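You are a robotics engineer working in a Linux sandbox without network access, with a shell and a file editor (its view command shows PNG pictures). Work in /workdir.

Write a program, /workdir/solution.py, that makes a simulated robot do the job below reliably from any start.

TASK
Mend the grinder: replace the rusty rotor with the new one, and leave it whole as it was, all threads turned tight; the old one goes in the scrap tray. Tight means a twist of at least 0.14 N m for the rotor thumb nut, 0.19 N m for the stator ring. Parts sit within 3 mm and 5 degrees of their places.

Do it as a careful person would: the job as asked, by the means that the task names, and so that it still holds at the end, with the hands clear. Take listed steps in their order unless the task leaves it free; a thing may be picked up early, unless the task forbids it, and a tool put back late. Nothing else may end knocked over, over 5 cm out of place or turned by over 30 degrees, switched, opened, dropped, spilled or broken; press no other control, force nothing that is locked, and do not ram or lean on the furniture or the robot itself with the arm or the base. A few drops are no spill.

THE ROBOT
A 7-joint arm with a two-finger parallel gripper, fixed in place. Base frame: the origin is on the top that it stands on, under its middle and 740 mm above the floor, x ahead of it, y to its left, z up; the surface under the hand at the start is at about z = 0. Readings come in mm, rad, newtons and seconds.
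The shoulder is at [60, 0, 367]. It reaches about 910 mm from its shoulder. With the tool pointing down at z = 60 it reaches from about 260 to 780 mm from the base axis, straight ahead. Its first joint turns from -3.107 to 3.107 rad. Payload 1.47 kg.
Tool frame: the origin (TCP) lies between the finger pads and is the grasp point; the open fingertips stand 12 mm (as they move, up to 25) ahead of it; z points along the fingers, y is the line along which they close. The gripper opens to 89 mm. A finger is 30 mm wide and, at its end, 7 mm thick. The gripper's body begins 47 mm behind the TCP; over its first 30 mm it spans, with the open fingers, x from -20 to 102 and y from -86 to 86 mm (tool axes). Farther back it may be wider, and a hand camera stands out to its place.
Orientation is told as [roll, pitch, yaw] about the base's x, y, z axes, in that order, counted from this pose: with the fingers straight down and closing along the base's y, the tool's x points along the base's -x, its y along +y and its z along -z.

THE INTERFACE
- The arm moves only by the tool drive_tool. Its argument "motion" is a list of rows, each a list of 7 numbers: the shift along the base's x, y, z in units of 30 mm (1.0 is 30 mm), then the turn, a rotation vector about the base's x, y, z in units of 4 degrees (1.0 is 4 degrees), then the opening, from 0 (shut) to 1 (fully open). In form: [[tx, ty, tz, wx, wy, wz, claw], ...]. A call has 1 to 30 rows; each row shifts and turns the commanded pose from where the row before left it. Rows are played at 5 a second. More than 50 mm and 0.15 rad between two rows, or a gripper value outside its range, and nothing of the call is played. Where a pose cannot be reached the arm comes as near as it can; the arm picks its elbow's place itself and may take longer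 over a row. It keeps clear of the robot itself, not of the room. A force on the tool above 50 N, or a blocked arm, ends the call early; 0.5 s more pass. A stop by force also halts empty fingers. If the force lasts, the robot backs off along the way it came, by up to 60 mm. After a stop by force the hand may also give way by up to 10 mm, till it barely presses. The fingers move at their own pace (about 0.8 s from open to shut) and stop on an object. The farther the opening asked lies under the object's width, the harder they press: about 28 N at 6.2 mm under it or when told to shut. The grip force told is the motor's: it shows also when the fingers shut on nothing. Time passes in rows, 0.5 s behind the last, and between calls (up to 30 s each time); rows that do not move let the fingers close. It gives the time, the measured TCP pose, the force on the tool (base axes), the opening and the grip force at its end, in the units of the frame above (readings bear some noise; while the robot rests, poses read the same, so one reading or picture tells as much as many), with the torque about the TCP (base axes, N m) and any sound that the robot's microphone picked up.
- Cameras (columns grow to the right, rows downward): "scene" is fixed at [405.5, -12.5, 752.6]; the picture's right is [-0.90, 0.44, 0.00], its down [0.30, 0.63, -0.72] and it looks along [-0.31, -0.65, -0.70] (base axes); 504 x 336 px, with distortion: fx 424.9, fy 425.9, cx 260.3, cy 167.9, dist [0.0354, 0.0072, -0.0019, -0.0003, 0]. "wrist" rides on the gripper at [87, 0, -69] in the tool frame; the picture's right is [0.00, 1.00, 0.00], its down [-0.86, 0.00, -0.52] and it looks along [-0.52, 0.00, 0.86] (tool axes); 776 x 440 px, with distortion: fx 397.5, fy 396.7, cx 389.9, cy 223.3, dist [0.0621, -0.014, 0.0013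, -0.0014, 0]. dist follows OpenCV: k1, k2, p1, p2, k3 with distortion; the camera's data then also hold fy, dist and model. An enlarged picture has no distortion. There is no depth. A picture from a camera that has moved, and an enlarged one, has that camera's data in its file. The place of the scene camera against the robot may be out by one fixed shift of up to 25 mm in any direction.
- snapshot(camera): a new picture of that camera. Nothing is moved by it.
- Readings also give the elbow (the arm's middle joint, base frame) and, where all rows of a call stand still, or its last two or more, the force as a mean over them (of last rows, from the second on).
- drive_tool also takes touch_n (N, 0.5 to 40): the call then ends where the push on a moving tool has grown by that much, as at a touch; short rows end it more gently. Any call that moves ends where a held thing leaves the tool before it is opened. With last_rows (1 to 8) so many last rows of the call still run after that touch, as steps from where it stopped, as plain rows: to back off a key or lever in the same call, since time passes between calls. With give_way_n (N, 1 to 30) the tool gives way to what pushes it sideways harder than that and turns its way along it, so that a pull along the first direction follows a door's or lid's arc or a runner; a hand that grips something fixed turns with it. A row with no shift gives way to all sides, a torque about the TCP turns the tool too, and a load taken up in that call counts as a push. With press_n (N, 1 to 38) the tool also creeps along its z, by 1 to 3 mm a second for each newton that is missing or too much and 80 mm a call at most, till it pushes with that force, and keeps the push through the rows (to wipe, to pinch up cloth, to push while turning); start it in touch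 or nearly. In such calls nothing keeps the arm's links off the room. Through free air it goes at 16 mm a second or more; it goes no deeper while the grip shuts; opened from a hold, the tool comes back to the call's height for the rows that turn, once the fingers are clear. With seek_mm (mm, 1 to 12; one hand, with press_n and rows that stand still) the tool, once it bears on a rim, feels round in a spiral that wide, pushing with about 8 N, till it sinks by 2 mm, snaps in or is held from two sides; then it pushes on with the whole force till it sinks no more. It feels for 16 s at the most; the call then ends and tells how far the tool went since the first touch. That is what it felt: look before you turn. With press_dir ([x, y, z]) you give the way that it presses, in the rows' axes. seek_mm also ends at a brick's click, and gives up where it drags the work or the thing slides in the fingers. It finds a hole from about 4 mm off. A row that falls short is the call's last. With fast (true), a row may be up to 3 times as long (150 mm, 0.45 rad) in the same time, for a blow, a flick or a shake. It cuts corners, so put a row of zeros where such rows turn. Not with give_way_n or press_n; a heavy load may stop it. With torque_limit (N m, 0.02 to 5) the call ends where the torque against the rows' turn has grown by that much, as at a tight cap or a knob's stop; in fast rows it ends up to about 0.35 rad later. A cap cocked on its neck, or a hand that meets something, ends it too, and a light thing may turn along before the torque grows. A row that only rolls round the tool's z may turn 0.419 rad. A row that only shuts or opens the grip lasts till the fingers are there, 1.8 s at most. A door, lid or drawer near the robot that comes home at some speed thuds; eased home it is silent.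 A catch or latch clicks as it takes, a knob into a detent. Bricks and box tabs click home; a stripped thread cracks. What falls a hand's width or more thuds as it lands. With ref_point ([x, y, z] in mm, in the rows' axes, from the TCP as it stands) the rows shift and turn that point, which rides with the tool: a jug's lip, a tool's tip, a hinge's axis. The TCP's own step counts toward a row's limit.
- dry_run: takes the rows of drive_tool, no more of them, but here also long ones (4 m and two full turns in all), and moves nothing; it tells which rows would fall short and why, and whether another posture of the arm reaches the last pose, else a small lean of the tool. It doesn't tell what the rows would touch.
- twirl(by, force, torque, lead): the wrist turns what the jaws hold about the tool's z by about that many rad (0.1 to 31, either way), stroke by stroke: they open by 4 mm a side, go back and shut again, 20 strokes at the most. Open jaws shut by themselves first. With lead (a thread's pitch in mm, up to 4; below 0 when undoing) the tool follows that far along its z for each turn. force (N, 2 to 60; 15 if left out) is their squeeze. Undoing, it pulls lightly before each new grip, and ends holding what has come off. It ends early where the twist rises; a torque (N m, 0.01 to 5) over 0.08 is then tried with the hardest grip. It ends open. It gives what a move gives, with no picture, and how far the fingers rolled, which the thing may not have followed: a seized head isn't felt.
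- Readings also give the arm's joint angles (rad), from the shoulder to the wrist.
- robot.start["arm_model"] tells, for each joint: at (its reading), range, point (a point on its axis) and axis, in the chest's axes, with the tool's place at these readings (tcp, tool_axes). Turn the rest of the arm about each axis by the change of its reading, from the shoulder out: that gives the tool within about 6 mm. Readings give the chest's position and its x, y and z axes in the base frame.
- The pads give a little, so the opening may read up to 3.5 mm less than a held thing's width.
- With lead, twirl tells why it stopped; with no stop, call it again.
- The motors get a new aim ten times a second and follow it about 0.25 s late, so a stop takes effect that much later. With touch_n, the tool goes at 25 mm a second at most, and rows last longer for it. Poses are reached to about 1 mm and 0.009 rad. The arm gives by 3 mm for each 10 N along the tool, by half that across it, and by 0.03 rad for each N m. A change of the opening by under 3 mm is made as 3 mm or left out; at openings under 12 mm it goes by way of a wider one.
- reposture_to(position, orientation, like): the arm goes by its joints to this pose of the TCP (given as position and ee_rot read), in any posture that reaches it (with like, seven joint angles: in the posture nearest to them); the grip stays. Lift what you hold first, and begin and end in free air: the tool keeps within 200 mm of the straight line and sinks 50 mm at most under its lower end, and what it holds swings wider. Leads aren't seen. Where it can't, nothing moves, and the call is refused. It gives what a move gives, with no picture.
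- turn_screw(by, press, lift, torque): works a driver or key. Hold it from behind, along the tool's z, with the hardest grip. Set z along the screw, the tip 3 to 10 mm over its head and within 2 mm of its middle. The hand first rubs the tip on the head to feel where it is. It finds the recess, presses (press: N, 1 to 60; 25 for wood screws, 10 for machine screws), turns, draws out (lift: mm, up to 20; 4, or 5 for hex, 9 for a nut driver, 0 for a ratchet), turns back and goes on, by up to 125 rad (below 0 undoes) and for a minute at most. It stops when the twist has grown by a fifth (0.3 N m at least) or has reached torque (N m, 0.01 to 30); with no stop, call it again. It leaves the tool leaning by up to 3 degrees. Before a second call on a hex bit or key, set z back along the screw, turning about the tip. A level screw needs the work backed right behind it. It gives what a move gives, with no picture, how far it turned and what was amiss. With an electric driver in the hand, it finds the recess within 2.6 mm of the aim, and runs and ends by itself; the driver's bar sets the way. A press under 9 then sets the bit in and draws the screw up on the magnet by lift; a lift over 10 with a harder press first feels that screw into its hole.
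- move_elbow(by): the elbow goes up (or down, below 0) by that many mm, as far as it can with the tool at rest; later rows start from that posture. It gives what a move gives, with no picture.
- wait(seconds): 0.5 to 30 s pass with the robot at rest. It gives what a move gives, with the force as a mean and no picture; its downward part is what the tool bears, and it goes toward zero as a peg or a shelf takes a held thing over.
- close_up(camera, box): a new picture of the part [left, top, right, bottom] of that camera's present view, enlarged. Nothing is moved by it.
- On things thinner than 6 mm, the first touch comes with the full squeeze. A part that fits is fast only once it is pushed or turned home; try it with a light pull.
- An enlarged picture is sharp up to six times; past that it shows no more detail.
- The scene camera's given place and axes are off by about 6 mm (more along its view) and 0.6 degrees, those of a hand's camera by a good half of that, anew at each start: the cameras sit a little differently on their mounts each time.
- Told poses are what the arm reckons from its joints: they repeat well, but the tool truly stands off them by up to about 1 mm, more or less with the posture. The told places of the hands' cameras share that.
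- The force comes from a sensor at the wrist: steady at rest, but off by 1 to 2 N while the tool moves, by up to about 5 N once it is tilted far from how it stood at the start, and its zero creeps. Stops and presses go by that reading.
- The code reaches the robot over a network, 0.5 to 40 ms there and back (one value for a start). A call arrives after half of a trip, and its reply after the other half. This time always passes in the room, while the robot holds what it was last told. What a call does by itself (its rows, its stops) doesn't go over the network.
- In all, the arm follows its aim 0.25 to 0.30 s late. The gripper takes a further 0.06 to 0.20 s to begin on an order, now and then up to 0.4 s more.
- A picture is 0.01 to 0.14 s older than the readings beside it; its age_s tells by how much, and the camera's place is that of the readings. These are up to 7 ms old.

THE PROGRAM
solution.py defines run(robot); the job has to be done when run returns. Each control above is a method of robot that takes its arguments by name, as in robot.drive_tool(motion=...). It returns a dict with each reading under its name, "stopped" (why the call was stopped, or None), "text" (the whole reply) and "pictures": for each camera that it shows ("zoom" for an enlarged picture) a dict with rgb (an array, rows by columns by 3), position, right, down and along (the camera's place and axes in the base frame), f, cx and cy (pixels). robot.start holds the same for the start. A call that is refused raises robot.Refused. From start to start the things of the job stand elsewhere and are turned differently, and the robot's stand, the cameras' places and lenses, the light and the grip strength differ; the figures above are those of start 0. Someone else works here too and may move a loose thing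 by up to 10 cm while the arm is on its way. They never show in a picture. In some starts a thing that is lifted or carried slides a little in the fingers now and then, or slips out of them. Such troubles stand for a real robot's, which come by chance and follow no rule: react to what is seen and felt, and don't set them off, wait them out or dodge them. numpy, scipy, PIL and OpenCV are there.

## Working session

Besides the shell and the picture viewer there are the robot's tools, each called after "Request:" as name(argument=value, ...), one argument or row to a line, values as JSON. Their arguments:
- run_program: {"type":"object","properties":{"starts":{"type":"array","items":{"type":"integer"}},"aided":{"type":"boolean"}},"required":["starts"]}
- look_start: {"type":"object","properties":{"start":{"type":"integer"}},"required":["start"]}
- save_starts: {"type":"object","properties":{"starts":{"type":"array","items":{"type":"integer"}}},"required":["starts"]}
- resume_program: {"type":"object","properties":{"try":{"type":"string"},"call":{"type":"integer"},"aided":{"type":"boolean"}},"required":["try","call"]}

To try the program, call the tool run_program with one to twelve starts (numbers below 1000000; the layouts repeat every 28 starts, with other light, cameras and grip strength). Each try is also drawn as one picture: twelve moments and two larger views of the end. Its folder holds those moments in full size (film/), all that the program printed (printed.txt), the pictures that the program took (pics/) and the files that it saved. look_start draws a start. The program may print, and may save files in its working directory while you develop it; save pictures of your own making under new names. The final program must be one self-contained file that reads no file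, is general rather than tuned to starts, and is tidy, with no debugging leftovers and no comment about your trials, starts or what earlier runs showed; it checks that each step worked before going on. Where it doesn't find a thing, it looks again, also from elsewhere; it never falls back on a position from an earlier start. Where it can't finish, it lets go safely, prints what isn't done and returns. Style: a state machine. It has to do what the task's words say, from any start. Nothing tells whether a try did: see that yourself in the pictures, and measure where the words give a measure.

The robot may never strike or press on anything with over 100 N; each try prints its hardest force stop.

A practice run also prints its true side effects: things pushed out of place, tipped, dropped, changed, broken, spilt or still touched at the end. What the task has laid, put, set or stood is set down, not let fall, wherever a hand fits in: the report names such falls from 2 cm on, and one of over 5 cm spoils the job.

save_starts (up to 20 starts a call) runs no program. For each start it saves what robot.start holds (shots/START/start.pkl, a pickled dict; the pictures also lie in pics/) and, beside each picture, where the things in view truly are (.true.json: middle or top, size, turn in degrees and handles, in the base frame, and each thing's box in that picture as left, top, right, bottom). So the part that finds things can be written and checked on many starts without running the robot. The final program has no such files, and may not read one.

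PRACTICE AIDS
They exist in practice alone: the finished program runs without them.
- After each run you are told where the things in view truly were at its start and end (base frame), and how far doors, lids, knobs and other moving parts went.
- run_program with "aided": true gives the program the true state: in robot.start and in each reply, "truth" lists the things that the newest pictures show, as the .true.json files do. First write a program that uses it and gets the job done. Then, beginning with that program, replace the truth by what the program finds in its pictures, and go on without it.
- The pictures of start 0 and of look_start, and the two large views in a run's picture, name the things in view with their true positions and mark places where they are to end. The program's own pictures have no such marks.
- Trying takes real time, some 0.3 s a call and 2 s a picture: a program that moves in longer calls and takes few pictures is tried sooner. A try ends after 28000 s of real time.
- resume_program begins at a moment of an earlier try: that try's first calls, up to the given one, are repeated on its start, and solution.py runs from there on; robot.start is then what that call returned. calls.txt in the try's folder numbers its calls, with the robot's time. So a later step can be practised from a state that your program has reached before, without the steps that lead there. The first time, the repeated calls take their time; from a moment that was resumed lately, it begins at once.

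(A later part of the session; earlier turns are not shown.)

Request:
run_program(
  starts=[1,2,3,4,5,6,7,8,9,10,11,12],
  aided=true,
)

```text
start 1: the program ran to its end; ended at 45 s after 36 calls; force stops 0; side effects: none; picture: runs/014_start1/film.png
truly, at the start (base frame, mm): new rotor middle [328.0, -419.0, 21.0], turned 126.0 degrees; grinder hopper middle [330.0, -525.0, 134.0], turned 90.0 degrees; hopper lid middle [330.0, -525.0, 165.0], turned 90.0 degrees; stator ring middle [330.0, -525.0, 89.0], turned 90.0 degrees; scrap top [305.0, -795.0, 13.0], turned 90.0 degrees; colloid grinder middle [273.0, -532.0, 56.0], turned 90.0 degrees; grinder leaflet middle [5.0, -473.0, 133.0], turned 95.0 degrees; grinder kit board middle [285.0, -525.0, 5.0], turned 90.0 degrees
truly, at the end (base frame, mm): new rotor middle [328.0, -419.0, 21.0], turned 126.0 degrees; grinder hopper middle [330.0, -525.0, 134.0], turned 90.0 degrees; hopper lid middle [375.0, -295.0, 22.0], turned 109.0 degrees; stator ring middle [330.0, -525.0, 89.0], turned 90.0 degrees; colloid grinder middle [273.0, -532.0, 56.0], turned 90.0 degrees; grinder kit board middle [285.0, -525.0, 5.0], turned 90.0 degrees; grinder leaflet middle [5.0, -473.0, 133.0], turned 95.0 degrees; scrap tray middle [305.0, -795.0, 22.0], turned 90.0 degrees
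004, -0.002, -1.838] F [-0.1, 0.16, 0.25] Tz 0.0 j7 -2.1 w 88.8 0 
#13 snapshot wrist 
#14 drive19 t19 [360.6, -475.9, 239.6] [-0.002, 0.001, 2.047] F [-0.2, 0.2, 0.0] Tz 0.0 j7 0.2 w 88.8 0 
#15 drive1 t20 [360.7, -475.8, 239.7] [-0.002, 0.001, 2.045] F [-0.31, 0.15, 0.13] Tz 0.0 j7 0.2 w 88.8 0 
#16 snapshot wrist 
[array([ 375., -295.])]
#17 drive1 t21 [360.7, -475.8, 239.7] [-0.002, 0.001, 2.045] F [-0.35, 0.13, 0.17] Tz 0.0 j7 0.2 w 40.1 0 
#18 drive2 t22 [329.9, -526.1, 219.9] [0.0, -0.002, 2.044] F [-0.3, 0.3, 0.1] Tz 0.0 j7 0.1 w 40.1 0 
#19 drive3 t24 [330.2, -524.7, 283.1] [0.0, 0.0, 2.046] F [-0.1, 0.1, 0.0] Tz 0.0 j7 0.1 w 40.1 0 
#20 snapshot wrist 
#21 drive2 t24 [330.4, -526.0, 213.3] [0.002, 0.0, 2.046] F [-0.1, -0.1, 0.5] Tz 0.0 j7 0.1 w 40.1 0 
#22 drive3 t26 [330.6, -524.9, 187.6] [0.002, 0.0, 2.046] F [-0.2, 0.1, -0.1] Tz 0.0 j7 0.1 w 40.1 0 
#23 drive1 t27 [330.2, -525.7, 188.6] [0.002, 0.0, 2.046] F [-0.37, 0.15, 0.21] Tz 0.0 j7 0.1 w 18.0 28 
#24 snapshot wrist 
#25 drive4 t29 [330.3, -525.1, 218.2] [0.0, -0.002, 2.046] F [-0.1, 0.2, 0.0] Tz 0.0 j7 0.1 w 18.0 28 
      ~ hopper lid [331.0, -524.0, 195.0] tilt 0 yaw 90.0 rel [0.7, 1.1, -23.2]
#26 drive1 t29 [330.4, -525.6, 215.1] [0.002, 0.0, 2.046] F [-0.1, 0.1, 0.1] Tz 0.0 j7 0.1 w 18.0 28 
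      ~ hopper lid [331.0, -525.0, 192.0] tilt 0 yaw 90.0 rel [0.6, 0.6, -23.1]
#27 drive6 t32 [374.9, -296.0, 215.0] [0.001, 0.002, 2.388] F [-0.3, 0.4, 0.0] Tz 0.0 j7 0.0 w 18.0 28 
      ~ hopper lid [375.0, -295.0, 192.0] tilt 0 yaw 110.0 rel [0.1, 1.0, -23.0]
#28 drive5 t34 [375.0, -295.9, 70.1] [0.002, 0.002, 2.386] F [-0.3, 0.2, 0.0] Tz 0.0 j7 0.3 w 18.0 28 
      ~ hopper lid [375.0, -295.0, 47.0] tilt 0 yaw 109.0 rel [0.0, 0.9, -23.1]
#29 snapshot wrist 
#30 drive15 t37 [374.7, -296.2, 45.2] [0.002, 0.002, 2.386] F [0.2, 0.1, 0.4] Tz 0.0 j7 0.4 w 18.0 28 stopped in row 14: touch
      ~ hopper lid [375.0, -295.0, 22.0] tilt 0 yaw 109.0 rel [0.3, 1.2, -23.2]
#31 drive1 t38 [375.7, -296.1, 45.2] [0.002, 0.002, 2.386] F [-0.06, 0.17, 0.06] Tz -0.01 j7 0.4 w 39.6 0 
#32 drive3 t39 [375.5, -295.3, 139.9] [0.002, 0.002, 2.386] F [0.0, 0.6, -0.1] Tz -0.01 j7 0.2 w 39.6 0 
#33 drive3 t40 [375.0, -296.0, 230.6] [0.002, 0.002, 2.386] F [0.1, 0.1, -0.2] Tz 0.0 j7 0.0 w 39.6 0 
#34 drive4 t43 [329.2, -418.7, 229.9] [0.002, 0.0, 2.14] F [0.0, 0.2, -0.1] Tz 0.0 j7 0.1 w 39.6 0 
#35 drive4 t45 [328.5, -420.2, 140.1] [0.002, -0.002, 2.14] F [-0.1, 0.4, 0.1] Tz -0.01 j7 0.2 w 39.6 0 
#36 snapshot wrist

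start 2: the program ran to its end; ended at 104 s after 84 calls; force stops 0; side effects: none; picture: runs/014_start2/film.png
truly, at the start (base frame, mm): new rotor middle [210.0, -365.0, 21.0], turned -55.0 degrees; grinder hopper middle [280.0, -475.0, 134.0], turned 90.0 degrees; hopper lid middle [280.0, -475.0, 165.0], turned 90.0 degrees; stator ring middle [280.0, -475.0, 89.0], turned 90.0 degrees; scrap top [255.0, -745.0, 13.0], turned 90.0 degrees
truly, at the end (base frame, mm): new rotor middle [210.0, -365.0, 21.0], turned -55.0 degrees; grinder hopper middle [280.0, -475.0, 134.0], turned 90.0 degrees; hopper lid middle [280.0, -475.0, 165.0], turned 90.0 degrees; stator ring middle [280.0, -475.0, 89.0], turned 90.0 degrees; scrap top [255.0, -745.0, 13.0], turned 90.0 degrees; colloid grinder middle [223.0, -482.0, 56.0], turned 90.0 degrees; grinder kit board middle [235.0, -475.0, 5.0], turned 90.0 degrees; grinder leaflet middle [-133.0, -553.0, 133.0], turned 94.0 degrees; scrap tray middle [255.0, -745.0, 22.0], turned 90.0 degrees
24.0]
#63 drive1 t80 [279.4, -474.6, 158.0] [0.002, -0.002, 1.999] F [0.21, -0.08, -0.22] Tz 0.0 j7 0.0 w 79.9 0 
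      ~ grinder hopper [280.0, -475.0, 134.0] tilt 0 yaw 90.0 rel [0.6, -0.4, -24.0]
#64 drive3 t81 [279.5, -474.9, 253.4] [0.002, -0.002, 1.999] F [0.1, 0.0, -0.4] Tz 0.0 j7 0.0 w 79.9 0 
#65 drive1 t83 [279.5, -474.9, 253.1] [0.002, -0.002, 1.999] F [0.1, 0.04, -0.42] Tz 0.0 j7 0.0 w 40.0 0 
#66 drive4 t84 [323.4, -625.7, 220.7] [-0.002, -0.004, 1.971] F [-0.3, -0.4, -0.3] Tz -0.01 j7 -0.0 w 40.0 0 
#67 drive3 t85 [323.6, -624.5, 140.1] [-0.002, -0.002, 1.971] F [0.1, -0.4, 0.0] Tz -0.01 j7 -0.0 w 40.0 0 
#68 snapshot wrist 
#69 drive2 t86 [324.5, -626.2, 71.3] [-0.002, 0.0, 1.97] F [0.1, -0.4, 0.4] Tz -0.01 j7 -0.0 w 40.0 0 
#70 drive3 t88 [324.0, -625.1, 45.1] [-0.002, -0.002, 1.97] F [0.5, -0.4, -0.2] Tz 0.0 j7 -0.0 w 40.0 0 
#71 drive1 t89 [324.1, -625.2, 45.2] [-0.002, -0.002, 1.97] F [0.62, -0.29, -0.28] Tz -0.01 j7 -0.0 w 18.1 28 
#72 snapshot wrist 
#73 drive4 t90 [323.5, -625.0, 75.0] [-0.002, -0.002, 1.97] F [0.2, -0.1, -0.3] Tz -0.01 j7 -0.0 w 18.1 28 
      ~ hopper lid [323.0, -625.0, 52.0] tilt 0 yaw 88.0 rel [-0.5, 0.0, -23.0]
#74 drive4 t92 [323.5, -624.0, 213.4] [-0.002, -0.005, 1.97] F [-0.1, 0.4, -1.4] Tz -0.01 j7 -0.0 w 18.1 28 
      ~ hopper lid [323.0, -624.0, 190.0] tilt 0 yaw 88.0 rel [-0.5, 0.0, -23.4]
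#75 drive4 t93 [279.9, -474.4, 215.6] [0.0, 0.0, 1.997] F [0.0, -0.4, -0.5] Tz 0.0 j7 0.0 w 18.1 28 
      ~ hopper lid [280.0, -475.0, 193.0] tilt 0 yaw 90.0 rel [0.1, -0.6, -22.6]
#76 drive2 t94 [279.9, -474.9, 213.0] [0.0, -0.002, 2.005] F [0.6, 0.0, -0.2] Tz -0.01 j7 -0.0 w 18.1 28 
      ~ hopper lid [280.0, -475.0, 190.0] tilt 0 yaw 90.0 rel [0.1, -0.1, -23.0]
#77 snapshot wrist 
#78 drive15 t98 [279.7, -475.4, 188.1] [0.0, 0.0, 2.005] F [0.5, -0.4, 0.4] Tz -0.01 j7 0.0 w 18.1 28 stopped in row 15: touch
      ~ hopper lid [280.0, -475.0, 165.0] tilt 0 yaw 90.0 rel [0.3, 0.4, -23.1]
#79 drive1 t99 [279.7, -475.4, 188.0] [0.0, 0.0, 2.005] F [0.46, -0.31, 0.08] Tz -0.01 j7 0.0 w 39.6 0 
#80 drive3 t100 [279.7, -474.9, 283.5] [0.0, 0.0, 2.005] F [0.0, 0.1, 0.1] Tz -0.01 j7 -0.0 w 39.6 0 
#81 drive2 t101 [279.6, -474.6, 229.3] [0.0, -0.002, 2.005] F [0.4, 0.2, -0.3] Tz 0.0 j7 -0.0 w 39.6 0 
#82 drive3 t103 [209.5, -364.4, 229.8] [0.002, 0.002, 1.958] F [0.5, 0.2, 0.1] Tz -0.01 j7 0.0 w 39.6 0 
#83 drive4 t104 [209.5, -364.7, 139.8] [0.002, 0.0, 1.958] F [0.1, -0.4, 0.0] Tz -0.01 j7 -0.0 w 39.6 0 
#84 snapshot wrist

start 3: the program ran to its end; ended at 45 s after 36 calls; force stops 0; side effects: none; picture: runs/014_start3/film.png
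truly, at the start (base frame, mm): new rotor middle [299.0, -293.0, 21.0], turned 146.0 degrees; grinder hopper middle [330.0, -525.0, 134.0], turned 90.0 degrees; hopper lid middle [330.0, -525.0, 165.0], turned 90.0 degrees; stator ring middle [330.0, -525.0, 89.0], turned 90.0 degrees; scrap top [305.0, -795.0, 13.0], turned 90.0 degrees
truly, at the end (base frame, mm): new rotor middle [299.0, -293.0, 21.0], turned 146.0 degrees; grinder hopper middle [330.0, -525.0, 134.0], turned 90.0 degrees; hopper lid middle [375.0, -385.0, 22.0], turned 102.0 degrees; stator ring middle [330.0, -525.0, 89.0], turned 90.0 degrees; scrap top [305.0, -795.0, 13.0], turned 90.0 degrees; colloid grinder middle [273.0, -532.0, 56.0], turned 90.0 degrees; grinder kit board middle [285.0, -525.0, 5.0], turned 90.0 degrees; grinder leaflet middle [-22.0, -505.0, 133.0], turned 86.0 degrees
] [0.0, 0.004, -1.836] F [0.07, -0.09, 0.14] Tz 0.0 j7 -2.1 w 88.7 0 
#13 snapshot wrist 
#14 drive19 t22 [360.6, -476.0, 239.6] [-0.004, 0.0, 2.044] F [-0.2, -0.1, -0.2] Tz 0.01 j7 0.2 w 88.7 0 
#15 drive1 t23 [360.4, -476.2, 239.6] [-0.004, 0.0, 2.044] F [-0.12, -0.14, 0.04] Tz 0.0 j7 0.2 w 88.7 0 
#16 snapshot wrist 
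[array([ 375., -385.])]
#17 drive1 t24 [360.3, -476.3, 239.6] [-0.004, 0.0, 2.044] F [-0.1, -0.15, 0.04] Tz 0.0 j7 0.2 w 40.1 0 
#18 drive2 t25 [330.0, -525.8, 219.8] [-0.004, -0.002, 2.045] F [0.1, -0.1, 0.1] Tz 0.0 j7 0.1 w 40.1 0 
#19 drive3 t26 [329.4, -525.5, 283.7] [-0.004, 0.002, 2.044] F [-0.3, 0.1, -0.1] Tz 0.0 j7 0.1 w 40.1 0 
#20 snapshot wrist 
#21 drive2 t27 [329.6, -525.2, 212.8] [-0.002, -0.002, 2.044] F [0.0, -0.1, 0.0] Tz 0.0 j7 0.1 w 40.1 0 
#22 drive3 t29 [330.1, -525.2, 188.1] [-0.002, 0.0, 2.044] F [-0.2, -0.1, -0.2] Tz 0.0 j7 0.1 w 40.1 0 
#23 drive1 t30 [330.1, -525.2, 188.2] [-0.004, 0.0, 2.044] F [0.0, -0.04, 0.23] Tz 0.0 j7 0.1 w 18.0 28 
#24 snapshot wrist 
#25 drive4 t31 [329.8, -525.5, 218.0] [-0.004, 0.0, 2.044] F [-0.2, 0.1, -0.4] Tz 0.01 j7 0.1 w 18.0 28 
      ~ hopper lid [330.0, -525.0, 195.0] tilt 0 yaw 90.0 rel [0.2, 0.5, -23.0]
#26 drive1 t32 [329.9, -525.6, 214.3] [-0.004, 0.0, 2.044] F [-0.1, -0.1, 0.2] Tz 0.0 j7 0.1 w 18.0 28 
      ~ hopper lid [330.0, -525.0, 191.0] tilt 0 yaw 90.0 rel [0.1, 0.6, -23.3]
#27 drive4 t33 [374.0, -384.7, 215.0] [0.003, -0.003, 2.253] F [0.2, -0.2, -0.4] Tz 0.01 j7 0.1 w 18.0 28 
      ~ hopper lid [374.0, -385.0, 192.0] tilt 1 yaw 102.0 rel [0.0, -0.3, -23.0]
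#28 drive5 t35 [374.4, -385.4, 69.7] [0.0, 0.0, 2.253] F [0.1, 0.1, -0.4] Tz 0.01 j7 0.2 w 18.0 28 
      ~ hopper lid [374.0, -385.0, 47.0] tilt 0 yaw 102.0 rel [-0.4, 0.4, -22.7]
#29 snapshot wrist 
#30 drive15 t38 [374.9, -385.4, 44.9] [0.0, 0.0, 2.253] F [-0.3, -0.2, 0.8] Tz 0.0 j7 0.2 w 18.0 28 stopped in row 15: touch
      ~ hopper lid [375.0, -385.0, 22.0] tilt 0 yaw 102.0 rel [0.1, 0.4, -22.9]
#31 drive1 t40 [374.9, -385.4, 44.8] [0.0, 0.0, 2.253] F [0.06, 0.05, 0.32] Tz 0.0 j7 0.2 w 39.4 0 
#32 drive3 t41 [374.1, -384.8, 140.2] [0.0, 0.0, 2.253] F [0.0, 0.0, -0.3] Tz 0.0 j7 0.1 w 39.4 0 
#33 drive3 t42 [374.8, -385.4, 230.4] [0.0, 0.0, 2.253] F [0.2, 0.1, -0.1] Tz -0.01 j7 0.1 w 39.4 0 
#34 drive3 t43 [298.4, -292.7, 229.8] [0.0, 0.004, 2.253] F [0.0, 0.0, 0.1] Tz 0.0 j7 -0.1 w 39.4 0 
#35 drive4 t44 [298.8, -293.2, 140.4] [0.0, 0.0, 2.253] F [-0.4, -0.2, 0.3] Tz 0.0 j7 0.0 w 39.4 0 
#36 snapshot wrist

start 4: the program ran to its end; ended at 92 s after 80 calls; force stops 0; side effects: none; picture: runs/014_start4/film.png
truly, at the start (base frame, mm): new rotor middle [593.0, -464.0, 21.0], turned -130.0 degrees; grinder hopper middle [325.0, -480.0, 134.0], turned 0.0 degrees; hopper lid middle [325.0, -480.0, 165.0], turned 0.0 degrees; stator ring middle [325.0, -480.0, 89.0], turned 0.0 degrees; scrap top [55.0, -455.0, 13.0], turned 0.0 degrees; colloid grinder middle [318.0, -423.0, 56.0], turned 0.0 degrees; scrap tray middle [55.0, -455.0, 22.0], turned 0.0 degrees; grinder kit board middle [325.0, -435.0, 5.0], turned 0.0 degrees; grinder leaflet middle [345.0, -124.0, 133.0], turned 10.0 degrees
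truly, at the end (base frame, mm): new rotor middle [593.0, -464.0, 21.0], turned -130.0 degrees; grinder hopper middle [326.0, -480.0, 134.0], turned 0.0 degrees; hopper lid middle [326.0, -481.0, 165.0], turned 0.0 degrees; stator ring middle [325.0, -480.0, 89.0], turned 0.0 degrees; scrap top [55.0, -455.0, 13.0], turned 0.0 degrees; colloid grinder middle [318.0, -423.0, 56.0], turned 0.0 degrees; grinder kit board middle [325.0, -435.0, 5.0], turned 0.0 degrees; scrap tray middle [55.0, -455.0, 22.0], turned 0.0 degrees; grinder leaflet middle [345.0, -124.0, 133.0], turned 10.0 degrees
0.5, -1.2] Tz 0.0 j7 0.2 w 58.0 27 
      ~ grinder hopper [326.0, -479.0, 159.0] tilt 0 yaw 0.0 rel [0.9, -0.2, -23.4]
#61 snapshot wrist 
#62 drive15 t72 [325.4, -479.3, 157.9] [0.002, 0.003, 2.07] F [-0.2, 0.5, 0.2] Tz 0.01 j7 0.2 w 58.0 28 stopped in row 15: touch
      ~ grinder hopper [326.0, -480.0, 134.0] tilt 0 yaw 0.0 rel [0.6, -0.7, -23.9]
#63 drive1 t73 [325.4, -479.3, 157.9] [0.002, 0.003, 2.07] F [-0.22, 0.25, 0.12] Tz 0.01 j7 0.2 w 80.5 0 
#64 drive3 t74 [324.8, -478.8, 252.9] [0.002, 0.003, 2.07] F [-0.7, 0.2, 0.1] Tz 0.01 j7 0.1 w 80.5 0 
#65 drive1 t75 [324.9, -479.2, 253.1] [0.004, -0.003, 2.07] F [-0.19, -0.01, 0.01] Tz 0.0 j7 0.1 w 40.3 0 
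#66 drive4 t77 [176.6, -524.0, 219.9] [0.0, -0.004, 1.789] F [-0.1, -0.3, 0.2] Tz 0.02 j7 0.1 w 40.3 0 
#67 drive3 t78 [176.1, -524.3, 140.0] [0.004, -0.003, 1.789] F [-0.2, 0.1, 0.0] Tz 0.0 j7 0.2 w 40.3 0 
#68 snapshot wrist 
#69 drive2 t79 [176.3, -524.4, 70.3] [0.004, -0.003, 1.789] F [-0.4, 0.3, 0.3] Tz 0.01 j7 0.2 w 40.3 0 
#70 drive3 t80 [176.4, -524.1, 45.2] [0.004, -0.003, 1.789] F [0.1, 0.3, 0.1] Tz 0.01 j7 0.2 w 40.3 0 
#71 drive1 t82 [176.3, -524.1, 45.2] [0.004, -0.003, 1.789] F [-0.25, -0.03, 0.18] Tz 0.01 j7 0.2 w 18.0 28 
      ~ hopper lid [177.0, -525.0, 22.0] tilt 0 yaw -16.0 rel [0.7, -0.9, -23.2]
#72 snapshot wrist 
#73 drive4 t83 [176.3, -524.5, 75.8] [0.004, -0.003, 1.789] F [-0.7, 0.5, -0.1] Tz 0.01 j7 0.2 w 18.0 28 
      ~ hopper lid [177.0, -525.0, 53.0] tilt 0 yaw -16.0 rel [0.7, -0.5, -22.8]
#74 drive4 t84 [176.0, -523.6, 214.9] [0.004, -0.005, 1.789] F [-0.5, 0.4, -0.9] Tz 0.01 j7 0.1 w 18.0 28 
      ~ hopper lid [177.0, -525.0, 192.0] tilt 0 yaw -16.0 rel [1.0, -1.4, -22.9]
#75 drive4 t86 [324.7, -480.4, 215.5] [0.002, -0.002, 2.068] F [-0.4, -0.5, -0.1] Tz 0.01 j7 0.2 w 18.0 28 
      ~ hopper lid [326.0, -481.0, 192.0] tilt 0 yaw 0.0 rel [1.3, -0.6, -23.5]
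#76 drive2 t87 [325.6, -479.6, 212.9] [0.0, -0.002, 2.068] F [-0.3, 0.1, 0.1] Tz 0.01 j7 0.2 w 18.0 28 
      ~ hopper lid [326.0, -480.0, 190.0] tilt 0 yaw 0.0 rel [0.4, -0.4, -22.9]
#77 snapshot wrist 
#78 drive15 t90 [325.6, -479.6, 188.4] [0.0, -0.002, 2.068] F [-0.1, 0.3, 0.8] Tz 0.01 j7 0.2 w 18.0 28 stopped in row 15: touch
      ~ hopper lid [326.0, -481.0, 165.0] tilt 0 yaw 0.0 rel [0.4, -1.4, -23.4]
#79 drive1 t91 [325.6, -479.6, 188.4] [0.0, -0.002, 2.068] F [-0.33, 0.2, 0.45] Tz 0.01 j7 0.2 w 39.6 0 
#80 drive3 t92 [325.1, -479.0, 282.5] [0.0, -0.002, 2.068] F [-0.6, 0.1, -0.4] Tz 0.01 j7 0.1 w 39.6 0

start 5: the program crashed; ended at 0 s after 1 calls; force stops 0; side effects: none; picture: runs/014_start5/film.png
truly, at the start (base frame, mm): new rotor middle [428.0, -298.0, 21.0], turned -22.0 degrees; grinder hopper middle [380.0, -425.0, 134.0], turned 90.0 degrees; hopper lid middle [380.0, -425.0, 165.0], turned 90.0 degrees; stator ring middle [380.0, -425.0, 89.0], turned 90.0 degrees; scrap top [355.0, -695.0, 13.0], turned 90.0 degrees; grinder leaflet middle [25.0, -451.0, 133.0], turned 75.0 degrees
truly, at the end (base frame, mm): new rotor middle [428.0, -298.0, 21.0], turned -22.0 degrees; grinder hopper middle [380.0, -425.0, 134.0], turned 90.0 degrees; hopper lid middle [380.0, -425.0, 165.0], turned 90.0 degrees; stator ring middle [380.0, -425.0, 89.0], turned 90.0 degrees; scrap top [355.0, -695.0, 13.0], turned 90.0 degrees; grinder leaflet middle [25.0, -451.0, 133.0], turned 75.0 degrees
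Traceback (most recent call last):
  File "solution.py", line 66, in run
    a.move([*a.aim[:2],max(a.aim[2],350)])
    ~~~~~~^^^^^^^^^^^^^^^^^^^^^^^^^^^^^^^^
  File "solution.py", line 36, in move
    return s.play([(s.aim+(p-s.aim)*t,s.yaw+(yaw-s.yaw)*t,s.lean+(lean-s.lean)*t) for t in T],**o)
           ~~~~~~^^^^^^^^^^^^^^^^^^^^^^^^^^^^^^^^^^^^^^^^^^^^^^^^^^^^^^^^^^^^^^^^^^^^^^^^^^^^^^^^^
  File "solution.py", line 25, in play
    s.now=s.robot.drive_tool(motion=rows,**o)
          ~~~~~~~~~~~~~~~~~~^^^^^^^^^^^^^^^^^
  File "solution.py", line 51, in f
    r=getattr(s._r,name)(**kw); s.n+=1; old=dict(s.T); s.note(r)
Refused: 1.0011261261261262 is not a number from 0 to 1

start 6: the program ran to its end; ended at 44 s after 36 calls; force stops 0; side effects: none; picture: runs/014_start6/film.png
truly, at the start (base frame, mm): new rotor middle [368.0, -281.0, 21.0], turned 92.0 degrees; grinder hopper middle [330.0, -525.0, 134.0], turned 90.0 degrees; hopper lid middle [330.0, -525.0, 165.0], turned 90.0 degrees; stator ring middle [330.0, -525.0, 89.0], turned 90.0 degrees; scrap top [305.0, -795.0, 13.0], turned 90.0 degrees; grinder leaflet middle [-40.0, -478.0, 133.0], turned 107.0 degrees; colloid grinder middle [273.0, -532.0, 56.0], turned 90.0 degrees
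truly, at the end (base frame, mm): new rotor middle [368.0, -281.0, 21.0], turned 92.0 degrees; hopper lid middle [271.0, -385.0, 22.0], turned 91.0 degrees; colloid grinder middle [273.0, -532.0, 56.0], turned 90.0 degrees; grinder kit board middle [285.0, -525.0, 5.0], turned 90.0 degrees; grinder leaflet middle [-40.0, -478.0, 133.0], turned 107.0 degrees
.6, 215.0] [-0.002, 0.0, -1.843] F [-0.16, -0.02, 0.19] Tz 0.0 j7 -2.0 w 88.7 0 
#13 snapshot wrist 
#14 drive19 t20 [360.2, -475.7, 239.5] [-0.002, 0.0, 2.04] F [-0.2, -0.2, -0.2] Tz 0.0 j7 0.2 w 88.7 0 
#15 drive1 t20 [361.0, -475.6, 239.9] [-0.002, 0.0, 2.044] F [-0.15, -0.22, 0.0] Tz 0.01 j7 0.2 w 88.7 0 
#16 snapshot wrist 
[array([ 270., -385.])]
#17 drive1 t22 [361.0, -475.6, 239.8] [-0.002, 0.0, 2.044] F [-0.14, -0.25, 0.01] Tz 0.0 j7 0.2 w 39.7 0 
#18 drive2 t22 [329.8, -525.8, 219.9] [-0.004, 0.0, 2.046] F [0.2, -0.1, 0.4] Tz 0.01 j7 0.2 w 39.7 0 
#19 drive3 t24 [330.0, -524.8, 282.9] [-0.002, 0.002, 2.044] F [-0.2, 0.1, 0.0] Tz 0.01 j7 0.1 w 39.7 0 
#20 snapshot wrist 
#21 drive2 t25 [329.8, -525.8, 213.0] [-0.002, 0.0, 2.044] F [-0.2, -0.1, 0.6] Tz 0.0 j7 0.2 w 39.7 0 
#22 drive3 t26 [329.9, -525.8, 187.6] [-0.002, 0.0, 2.044] F [0.3, -0.2, 0.2] Tz 0.0 j7 0.2 w 39.7 0 
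#23 drive1 t27 [329.9, -525.7, 187.7] [-0.002, 0.0, 2.044] F [0.16, -0.08, 0.24] Tz 0.0 j7 0.2 w 18.0 28 
#24 snapshot wrist 
#25 drive4 t29 [329.8, -525.1, 217.5] [-0.002, 0.0, 2.044] F [-0.1, 0.2, -0.3] Tz 0.0 j7 0.2 w 18.0 28 
      ~ hopper lid [330.0, -525.0, 195.0] tilt 0 yaw 90.0 rel [0.2, 0.1, -22.5]
#26 drive1 t29 [329.9, -525.3, 214.3] [-0.002, 0.0, 2.044] F [0.0, -0.3, -0.2] Tz 0.01 j7 0.2 w 18.0 28 
      ~ hopper lid [330.0, -525.0, 192.0] tilt 0 yaw 90.0 rel [0.1, 0.3, -22.3]
#27 drive4 t32 [270.6, -386.1, 215.4] [0.0, 0.0, 2.07] F [0.0, 0.0, -0.2] Tz 0.0 j7 0.0 w 18.0 28 
      ~ hopper lid [270.0, -386.0, 193.0] tilt 0 yaw 91.0 rel [-0.6, 0.1, -22.4]
#28 drive5 t33 [270.0, -384.9, 70.0] [0.0, 0.0, 2.07] F [0.1, 0.1, -0.2] Tz 0.01 j7 0.3 w 18.0 28 
      ~ hopper lid [270.0, -384.0, 48.0] tilt 0 yaw 91.0 rel [0.0, 0.9, -22.0]
#29 snapshot wrist 
#30 drive15 t37 [271.2, -385.9, 44.5] [0.0, 0.002, 2.07] F [0.2, 0.0, 0.5] Tz 0.01 j7 0.4 w 18.0 28 stopped in row 15: touch
      ~ hopper lid [271.0, -385.0, 22.0] tilt 0 yaw 91.0 rel [-0.2, 0.9, -22.5]
#31 drive1 t39 [270.2, -385.6, 44.5] [0.0, 0.002, 2.07] F [0.06, 0.02, 0.22] Tz 0.01 j7 0.4 w 39.7 0 
#32 drive3 t40 [269.4, -384.9, 139.1] [0.0, 0.002, 2.07] F [0.0, 0.0, -0.1] Tz 0.0 j7 0.2 w 39.7 0 
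#33 drive3 t41 [269.7, -384.2, 229.7] [0.0, 0.002, 2.07] F [-0.2, 0.1, -0.4] Tz 0.01 j7 0.0 w 39.7 0 
#34 drive4 t42 [367.6, -281.0, 229.4] [0.003, 0.002, 2.402] F [-0.2, 0.0, 0.3] Tz 0.0 j7 -0.0 w 39.7 0 
#35 drive4 t44 [367.7, -280.6, 139.7] [0.002, 0.002, 2.4] F [0.0, 0.0, 0.2] Tz 0.0 j7 0.2 w 39.7 0 
#36 snapshot wrist

start 7: the program crashed; ended at 0 s after 1 calls; force stops 0; side effects: none; picture: runs/014_start7/film.png
truly, at the start (base frame, mm): new rotor middle [193.0, -355.0, 21.0], turned 124.0 degrees; grinder hopper middle [230.0, -525.0, 134.0], turned 90.0 degrees; hopper lid middle [230.0, -525.0, 165.0], turned 90.0 degrees; stator ring middle [230.0, -525.0, 89.0], turned 90.0 degrees; scrap top [205.0, -795.0, 13.0], turned 90.0 degrees; grinder leaflet middle [-104.0, -598.0, 133.0], turned 91.0 degrees
truly, at the end (base frame, mm): new rotor middle [193.0, -355.0, 21.0], turned 124.0 degrees; grinder hopper middle [230.0, -525.0, 134.0], turned 90.0 degrees; hopper lid middle [230.0, -525.0, 165.0], turned 90.0 degrees; stator ring middle [230.0, -525.0, 89.0], turned 90.0 degrees; scrap top [205.0, -795.0, 13.0], turned 90.0 degrees; grinder leaflet middle [-104.0, -598.0, 133.0], turned 91.0 degrees
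Traceback (most recent call last):
  File "solution.py", line 66, in run
    a.move([*a.aim[:2],max(a.aim[2],350)])
    ~~~~~~^^^^^^^^^^^^^^^^^^^^^^^^^^^^^^^^
  File "solution.py", line 36, in move
    return s.play([(s.aim+(p-s.aim)*t,s.yaw+(yaw-s.yaw)*t,s.lean+(lean-s.lean)*t) for t in T],**o)
           ~~~~~~^^^^^^^^^^^^^^^^^^^^^^^^^^^^^^^^^^^^^^^^^^^^^^^^^^^^^^^^^^^^^^^^^^^^^^^^^^^^^^^^^
  File "solution.py", line 25, in play
    s.now=s.robot.drive_tool(motion=rows,**o)
          ~~~~~~~~~~~~~~~~~~^^^^^^^^^^^^^^^^^
  File "solution.py", line 51, in f
    r=getattr(s._r,name)(**kw); s.n+=1; old=dict(s.T); s.note(r)
Refused: 1.0011261261261262 is not a number from 0 to 1

start 8: the program crashed; ended at 0 s after 1 calls; force stops 0; side effects: none; picture: runs/014_start8/film.png
truly, at the start (base frame, mm): new rotor middle [707.0, -82.0, 21.0], turned 113.0 degrees; grinder hopper middle [569.0, -110.0, 134.0], turned 45.0 degrees; hopper lid middle [569.0, -110.0, 165.0], turned 45.0 degrees; stator ring middle [569.0, -110.0, 89.0], turned 45.0 degrees; scrap top [361.0, -283.0, 13.0], turned 45.0 degrees; scrap tray middle [361.0, -283.0, 22.0], turned 45.0 degrees; colloid grinder middle [524.0, -74.0, 56.0], turned 45.0 degrees
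truly, at the end (base frame, mm): new rotor middle [707.0, -82.0, 21.0], turned 113.0 degrees; grinder hopper middle [569.0, -110.0, 134.0], turned 45.0 degrees; hopper lid middle [569.0, -110.0, 165.0], turned 45.0 degrees; stator ring middle [569.0, -110.0, 89.0], turned 45.0 degrees; scrap top [361.0, -283.0, 13.0], turned 45.0 degrees; scrap tray middle [361.0, -283.0, 22.0], turned 45.0 degrees; colloid grinder middle [524.0, -74.0, 56.0], turned 45.0 degrees
Traceback (most recent call last):
  File "solution.py", line 66, in run
    a.move([*a.aim[:2],max(a.aim[2],350)])
    ~~~~~~^^^^^^^^^^^^^^^^^^^^^^^^^^^^^^^^
  File "solution.py", line 36, in move
    return s.play([(s.aim+(p-s.aim)*t,s.yaw+(yaw-s.yaw)*t,s.lean+(lean-s.lean)*t) for t in T],**o)
           ~~~~~~^^^^^^^^^^^^^^^^^^^^^^^^^^^^^^^^^^^^^^^^^^^^^^^^^^^^^^^^^^^^^^^^^^^^^^^^^^^^^^^^^
  File "solution.py", line 25, in play
    s.now=s.robot.drive_tool(motion=rows,**o)
          ~~~~~~~~~~~~~~~~~~^^^^^^^^^^^^^^^^^
  File "solution.py", line 51, in f
    r=getattr(s._r,name)(**kw); s.n+=1; old=dict(s.T); s.note(r)
Refused: 1.0011261261261262 is not a number from 0 to 1

start 9: the program crashed; ended at 0 s after 1 calls; force stops 0; side effects: none; picture: runs/014_start9/film.png
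truly, at the start (base frame, mm): new rotor middle [483.0, -432.0, 21.0], turned -15.0 degrees; grinder hopper middle [375.0, -530.0, 134.0], turned 0.0 degrees; hopper lid middle [375.0, -530.0, 165.0], turned 0.0 degrees; stator ring middle [375.0, -530.0, 89.0], turned 0.0 degrees; scrap top [105.0, -505.0, 13.0], turned 0.0 degrees; grinder leaflet middle [405.0, -168.0, 133.0], turned -10.0 degrees
truly, at the end (base frame, mm): new rotor middle [483.0, -432.0, 21.0], turned -15.0 degrees; grinder hopper middle [375.0, -530.0, 134.0], turned 0.0 degrees; hopper lid middle [375.0, -530.0, 165.0], turned 0.0 degrees; stator ring middle [375.0, -530.0, 89.0], turned 0.0 degrees; scrap top [105.0, -505.0, 13.0], turned 0.0 degrees; grinder leaflet middle [405.0, -168.0, 133.0], turned -10.0 degrees
Traceback (most recent call last):
  File "solution.py", line 66, in run
    a.move([*a.aim[:2],max(a.aim[2],350)])
    ~~~~~~^^^^^^^^^^^^^^^^^^^^^^^^^^^^^^^^
  File "solution.py", line 36, in move
    return s.play([(s.aim+(p-s.aim)*t,s.yaw+(yaw-s.yaw)*t,s.lean+(lean-s.lean)*t) for t in T],**o)
           ~~~~~~^^^^^^^^^^^^^^^^^^^^^^^^^^^^^^^^^^^^^^^^^^^^^^^^^^^^^^^^^^^^^^^^^^^^^^^^^^^^^^^^^
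  File "solution.py", line 25, in play
    s.now=s.robot.drive_tool(motion=rows,**o)
          ~~~~~~~~~~~~~~~~~~^^^^^^^^^^^^^^^^^
  File "solution.py", line 51, in f
    r=getattr(s._r,name)(**kw); s.n+=1; old=dict(s.T); s.note(r)
Refused: 1.0011261261261262 is not a number from 0 to 1

start 10: the program ran to its end; ended at 44 s after 37 calls; force stops 0; side effects: none; picture: runs/014_start10/film.png
truly, at the start (base frame, mm): new rotor middle [276.0, -260.0, 21.0], turned -59.0 degrees; grinder hopper middle [330.0, -475.0, 134.0], turned 90.0 degrees; hopper lid middle [330.0, -475.0, 165.0], turned 90.0 degrees; stator ring middle [330.0, -475.0, 89.0], turned 90.0 degrees; scrap top [305.0, -745.0, 13.0], turned 90.0 degrees
truly, at the end (base frame, mm): new rotor middle [276.0, -260.0, 21.0], turned -59.0 degrees; grinder hopper middle [330.0, -475.0, 134.0], turned 90.0 degrees; hopper lid middle [230.0, -623.0, 22.0], turned 74.0 degrees; stator ring middle [330.0, -475.0, 89.0], turned 90.0 degrees; scrap top [305.0, -745.0, 13.0], turned 90.0 degrees; colloid grinder middle [273.0, -482.0, 56.0], turned 90.0 degrees; grinder kit board middle [285.0, -475.0, 5.0], turned 90.0 degrees; grinder leaflet middle [-26.0, -578.0, 133.0], turned 75.0 degrees
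 -0.002, -1.799] F [-0.2, -0.1, -0.1] Tz -0.01 j7 -2.3 w 88.8 0 
#12 drive1 t16 [330.0, -475.6, 215.7] [-0.002, -0.004, -1.801] F [-0.11, -0.16, 0.02] Tz 0.0 j7 -2.2 w 88.8 0 
#13 snapshot wrist 
#14 drive19 t20 [358.6, -424.4, 240.0] [0.0, 0.0, 2.081] F [-0.1, -0.2, -0.4] Tz 0.0 j7 0.1 w 88.8 0 
#15 drive1 t21 [358.6, -424.5, 240.1] [0.0, 0.002, 2.082] F [-0.14, -0.12, 0.0] Tz 0.0 j7 0.1 w 88.8 0 
#16 snapshot wrist 
[array([ 230., -625.]), array([ 375., -335.])]
#17 drive1 t22 [358.6, -424.5, 240.1] [0.0, 0.0, 2.084] F [-0.13, -0.13, -0.01] Tz 0.0 j7 0.1 w 40.0 0 
#18 drive2 t23 [329.6, -475.5, 220.3] [0.0, 0.0, 2.082] F [-0.1, -0.2, 0.0] Tz 0.0 j7 0.0 w 40.0 0 
#19 drive3 t25 [330.1, -474.9, 283.0] [0.0, 0.002, 2.084] F [0.1, 0.0, 0.1] Tz 0.0 j7 0.0 w 40.0 0 
#20 snapshot wrist 
#21 drive2 t26 [329.9, -476.1, 213.4] [0.0, 0.002, 2.082] F [0.2, -0.2, 0.6] Tz -0.01 j7 0.0 w 40.0 0 
#22 drive3 t27 [329.7, -475.5, 188.2] [0.0, 0.0, 2.084] F [-0.2, -0.2, 0.2] Tz 0.0 j7 0.0 w 40.0 0 
#23 drive1 t28 [329.6, -475.4, 188.0] [0.0, 0.0, 2.082] F [-0.01, -0.13, 0.26] Tz -0.01 j7 0.0 w 18.0 28 
#24 snapshot wrist 
#25 drive4 t30 [330.0, -475.4, 218.1] [0.0, 0.0, 2.084] F [0.1, -0.1, -0.4] Tz 0.0 j7 0.0 w 18.0 28 
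      ~ hopper lid [330.0, -475.0, 195.0] tilt 0 yaw 90.0 rel [0.0, 0.4, -23.1]
#26 drive1 t31 [330.2, -475.5, 215.4] [0.0, 0.002, 2.084] F [0.0, -0.4, 0.2] Tz 0.0 j7 0.0 w 18.0 28 
      ~ hopper lid [330.0, -476.0, 193.0] tilt 0 yaw 90.0 rel [-0.2, -0.5, -22.4]
#27 drive5 t32 [230.4, -625.3, 215.7] [-0.002, -0.002, 1.836] F [0.5, -0.3, -0.2] Tz 0.0 j7 0.0 w 18.0 28 
      ~ hopper lid [230.0, -625.0, 193.0] tilt 0 yaw 76.0 rel [-0.4, 0.3, -22.7]
#28 drive5 t34 [229.7, -625.4, 70.6] [0.0, 0.0, 1.836] F [-0.1, -0.3, 0.2] Tz 0.0 j7 -0.0 w 0.0 22 stopped in row 5: the held thing left the tool;M
      ~ hopper lid [230.0, -623.0, 22.0] tilt 0 yaw 74.0 rel [0.3, 2.4, -48.6]
#29 snapshot wrist 
#30 wait t36 [229.6, -625.4, 70.5] [0.0, 0.0, 1.836] F [-0.08, -0.29, 0.13] Tz 0.0 j7 -0.0 w 0.0 23 
#31 drive4 t38 [228.8, -625.4, 229.1] [0.0, 0.0, 1.836] F [0.0, -0.2, 0.1] Tz 0.0 j7 -0.0 w 0.0 23 
#32 snapshot wrist 
#33 snapshot scene 
#34 drive1 t40 [229.8, -625.5, 229.8] [0.0, 0.0, 1.836] F [-0.04, -0.19, 0.06] Tz 0.0 j7 -0.0 w 0.0 23 
#35 drive10 t43 [275.3, -259.8, 229.9] [-0.003, 0.002, 2.262] F [0.0, -0.2, 0.2] Tz 0.0 j7 -0.1 w 0.0 23 
#36 drive4 t44 [275.5, -259.7, 139.5] [-0.004, -0.002, 2.262] F [-0.1, -0.3, 0.0] Tz 0.0 j7 -0.0 w 0.0 23 
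#37 snapshot wrist

start 11: the program crashed; ended at 0 s after 1 calls; force stops 0; side effects: none; picture: runs/014_start11/film.png
truly, at the start (base frame, mm): new rotor middle [270.0, -344.0, 21.0], turned -84.0 degrees; grinder hopper middle [180.0, -525.0, 134.0], turned 90.0 degrees; hopper lid middle [180.0, -525.0, 165.0], turned 90.0 degrees; stator ring middle [180.0, -525.0, 89.0], turned 90.0 degrees; scrap top [155.0, -795.0, 13.0], turned 90.0 degrees; colloid grinder middle [123.0, -532.0, 56.0], turned 90.0 degrees
truly, at the end (base frame, mm): new rotor middle [270.0, -344.0, 21.0], turned -84.0 degrees; grinder hopper middle [180.0, -525.0, 134.0], turned 90.0 degrees; hopper lid middle [180.0, -525.0, 165.0], turned 90.0 degrees; stator ring middle [180.0, -525.0, 89.0], turned 90.0 degrees; scrap top [155.0, -795.0, 13.0], turned 90.0 degrees; colloid grinder middle [123.0, -532.0, 56.0], turned 90.0 degrees
Traceback (most recent call last):
  File "solution.py", line 66, in run
    a.move([*a.aim[:2],max(a.aim[2],350)])
    ~~~~~~^^^^^^^^^^^^^^^^^^^^^^^^^^^^^^^^
  File "solution.py", line 36, in move
    return s.play([(s.aim+(p-s.aim)*t,s.yaw+(yaw-s.yaw)*t,s.lean+(lean-s.lean)*t) for t in T],**o)
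           ~~~~~~^^^^^^^^^^^^^^^^^^^^^^^^^^^^^^^^^^^^^^^^^^^^^^^^^^^^^^^^^^^^^^^^^^^^^^^^^^^^^^^^^
  File "solution.py", line 25, in play
    s.now=s.robot.drive_tool(motion=rows,**o)
          ~~~~~~~~~~~~~~~~~~^^^^^^^^^^^^^^^^^
  File "solution.py", line 51, in f
    r=getattr(s._r,name)(**kw); s.n+=1; old=dict(s.T); s.note(r)
Refused: 1.0011261261261262 is not a number from 0 to 1

start 12: the program ran to its end; ended at 68 s after 54 calls; force stops 0; side effects: none; picture: runs/014_start12/film.png
truly, at the start (base frame, mm): new rotor middle [484.0, 527.0, 21.0], turned 109.0 degrees; grinder hopper middle [580.0, 425.0, 134.0], turned 90.0 degrees; hopper lid middle [580.0, 425.0, 165.0], turned 90.0 degrees; stator ring middle [580.0, 425.0, 89.0], turned 90.0 degrees; scrap top [555.0, 155.0, 13.0], turned 90.0 degrees; grinder leaflet middle [205.0, 367.0, 133.0], turned 92.0 degrees
truly, at the end (base frame, mm): new rotor middle [484.0, 527.0, 21.0], turned 109.0 degrees; grinder hopper middle [479.0, 273.0, 34.0], turned 77.0 degrees; hopper lid middle [625.0, 274.0, 22.0], turned 77.0 degrees; rotor thumb nut middle [580.0, 425.0, 100.0], turned 90.0 degrees; stator ring middle [580.0, 425.0, 89.0], turned 90.0 degrees; scrap top [555.0, 155.0, 13.0], turned 90.0 degrees; colloid grinder middle [523.0, 418.0, 56.0], turned 90.0 degrees; grinder kit board middle [535.0, 425.0, 5.0], turned 90.0 degrees; grinder leaflet middle [205.0, 367.0, 133.0], turned 92.0 degrees; scrap tray middle [555.0, 155.0, 22.0], turned 90.0 degrees
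opped in row 15: touch
      ~ hopper lid [625.0, 274.0, 22.0] tilt 0 yaw 77.0 rel [0.4, -1.0, -21.7]
#32 drive1 t45 [624.6, 275.0, 43.6] [-0.004, 0.0, -2.695] F [-0.26, 0.11, 0.38] Tz 0.0 j7 -0.2 w 39.7 0 
#33 drive3 t46 [624.7, 275.1, 140.5] [-0.004, 0.002, -2.695] F [-0.4, 0.6, 0.3] Tz 0.0 j7 -0.1 w 39.7 0 
#34 drive2 t47 [624.2, 274.7, 220.1] [-0.002, 0.002, -2.695] F [-0.4, 0.2, -0.2] Tz 0.0 j7 -0.1 w 79.7 0 
#35 drive4 t48 [579.9, 424.3, 219.5] [0.003, -0.002, -2.465] F [-0.2, 0.2, -0.5] Tz -0.01 j7 -0.1 w 79.7 0 
#36 drive2 t50 [579.7, 424.9, 253.4] [-0.001, 0.0, -2.464] F [-0.7, 0.3, -0.3] Tz 0.01 j7 -0.1 w 79.7 0 
#37 snapshot wrist 
#38 drive2 t51 [580.1, 424.7, 183.8] [-0.002, 0.0, -2.462] F [-0.1, 0.7, 0.6] Tz 0.01 j7 -0.1 w 79.7 0 
#39 drive3 t52 [579.8, 424.6, 157.7] [-0.001, -0.001, -2.462] F [-0.5, 0.0, -0.2] Tz 0.01 j7 -0.1 w 79.7 0 
#40 drive1 t54 [579.6, 424.8, 158.0] [-0.002, -0.001, -2.462] F [-0.58, 0.32, 0.16] Tz 0.01 j7 -0.1 w 57.4 28 
      ~ grinder hopper [580.0, 424.0, 134.0] tilt 0 yaw 90.0 rel [0.4, -0.8, -24.0]
#41 snapshot wrist 
#42 drive4 t55 [579.8, 424.4, 188.4] [-0.002, -0.001, -2.462] F [-0.5, 0.7, -1.4] Tz 0.0 j7 -0.1 w 57.4 28 
      ~ grinder hopper [581.0, 424.0, 164.0] tilt 0 yaw 90.0 rel [1.2, -0.4, -24.4]
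#43 drive1 t56 [580.0, 424.3, 189.6] [-0.002, -0.001, -2.462] F [-0.3, 0.2, -1.3] Tz 0.0 j7 -0.1 w 57.4 28 
      ~ grinder hopper [581.0, 424.0, 166.0] tilt 0 yaw 90.0 rel [1.0, -0.3, -23.6]
#44 drive5 t58 [479.1, 274.7, 190.1] [-0.004, -0.003, -2.562] F [-0.4, 0.7, -1.4] Tz 0.0 j7 -0.1 w 57.4 28 
      ~ grinder hopper [480.0, 274.0, 166.0] tilt 0 yaw 84.0 rel [0.9, -0.7, -24.1]
#45 drive4 t59 [478.0, 273.7, 82.4] [0.0, -0.007, -2.569] F [-0.3, 0.3, 0.5] Tz 0.0 j7 -0.1 w 0.0 21 heard: thud | stopped in row 4: the held thing left the tool;M
      ~ grinder hopper [479.0, 273.0, 34.0] tilt 0 yaw 77.0 rel [1.0, -0.7, -48.4]
#46 snapshot wrist 
#47 wait t62 [478.7, 273.8, 82.8] [0.0, -0.007, -2.569] F [-0.37, 0.19, 0.31] Tz 0.0 j7 -0.1 w 0.0 23 
#48 drive4 t63 [478.1, 273.8, 230.2] [0.004, 0.0, -2.569] F [-0.7, 0.7, 0.0] Tz 0.0 j7 -0.0 w 0.0 23 
#49 snapshot wrist 
#50 snapshot scene 
#51 drive1 t64 [478.2, 273.9, 229.9] [0.004, 0.0, -2.569] F [-0.51, 0.38, -0.04] Tz -0.01 j7 -0.0 w 0.0 23 
#52 drive7 t66 [484.9, 527.7, 230.2] [0.002, 0.0, -2.25] F [-0.5, 0.0, 0.0] Tz 0.0 j7 -0.0 w 0.0 23 
#53 drive4 t67 [484.7, 527.7, 140.2] [0.003, -0.002, -2.252] F [0.0, 0.8, -0.2] Tz 0.0 j7 -0.0 w 0.0 22 
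#54 snapshot wrist
```

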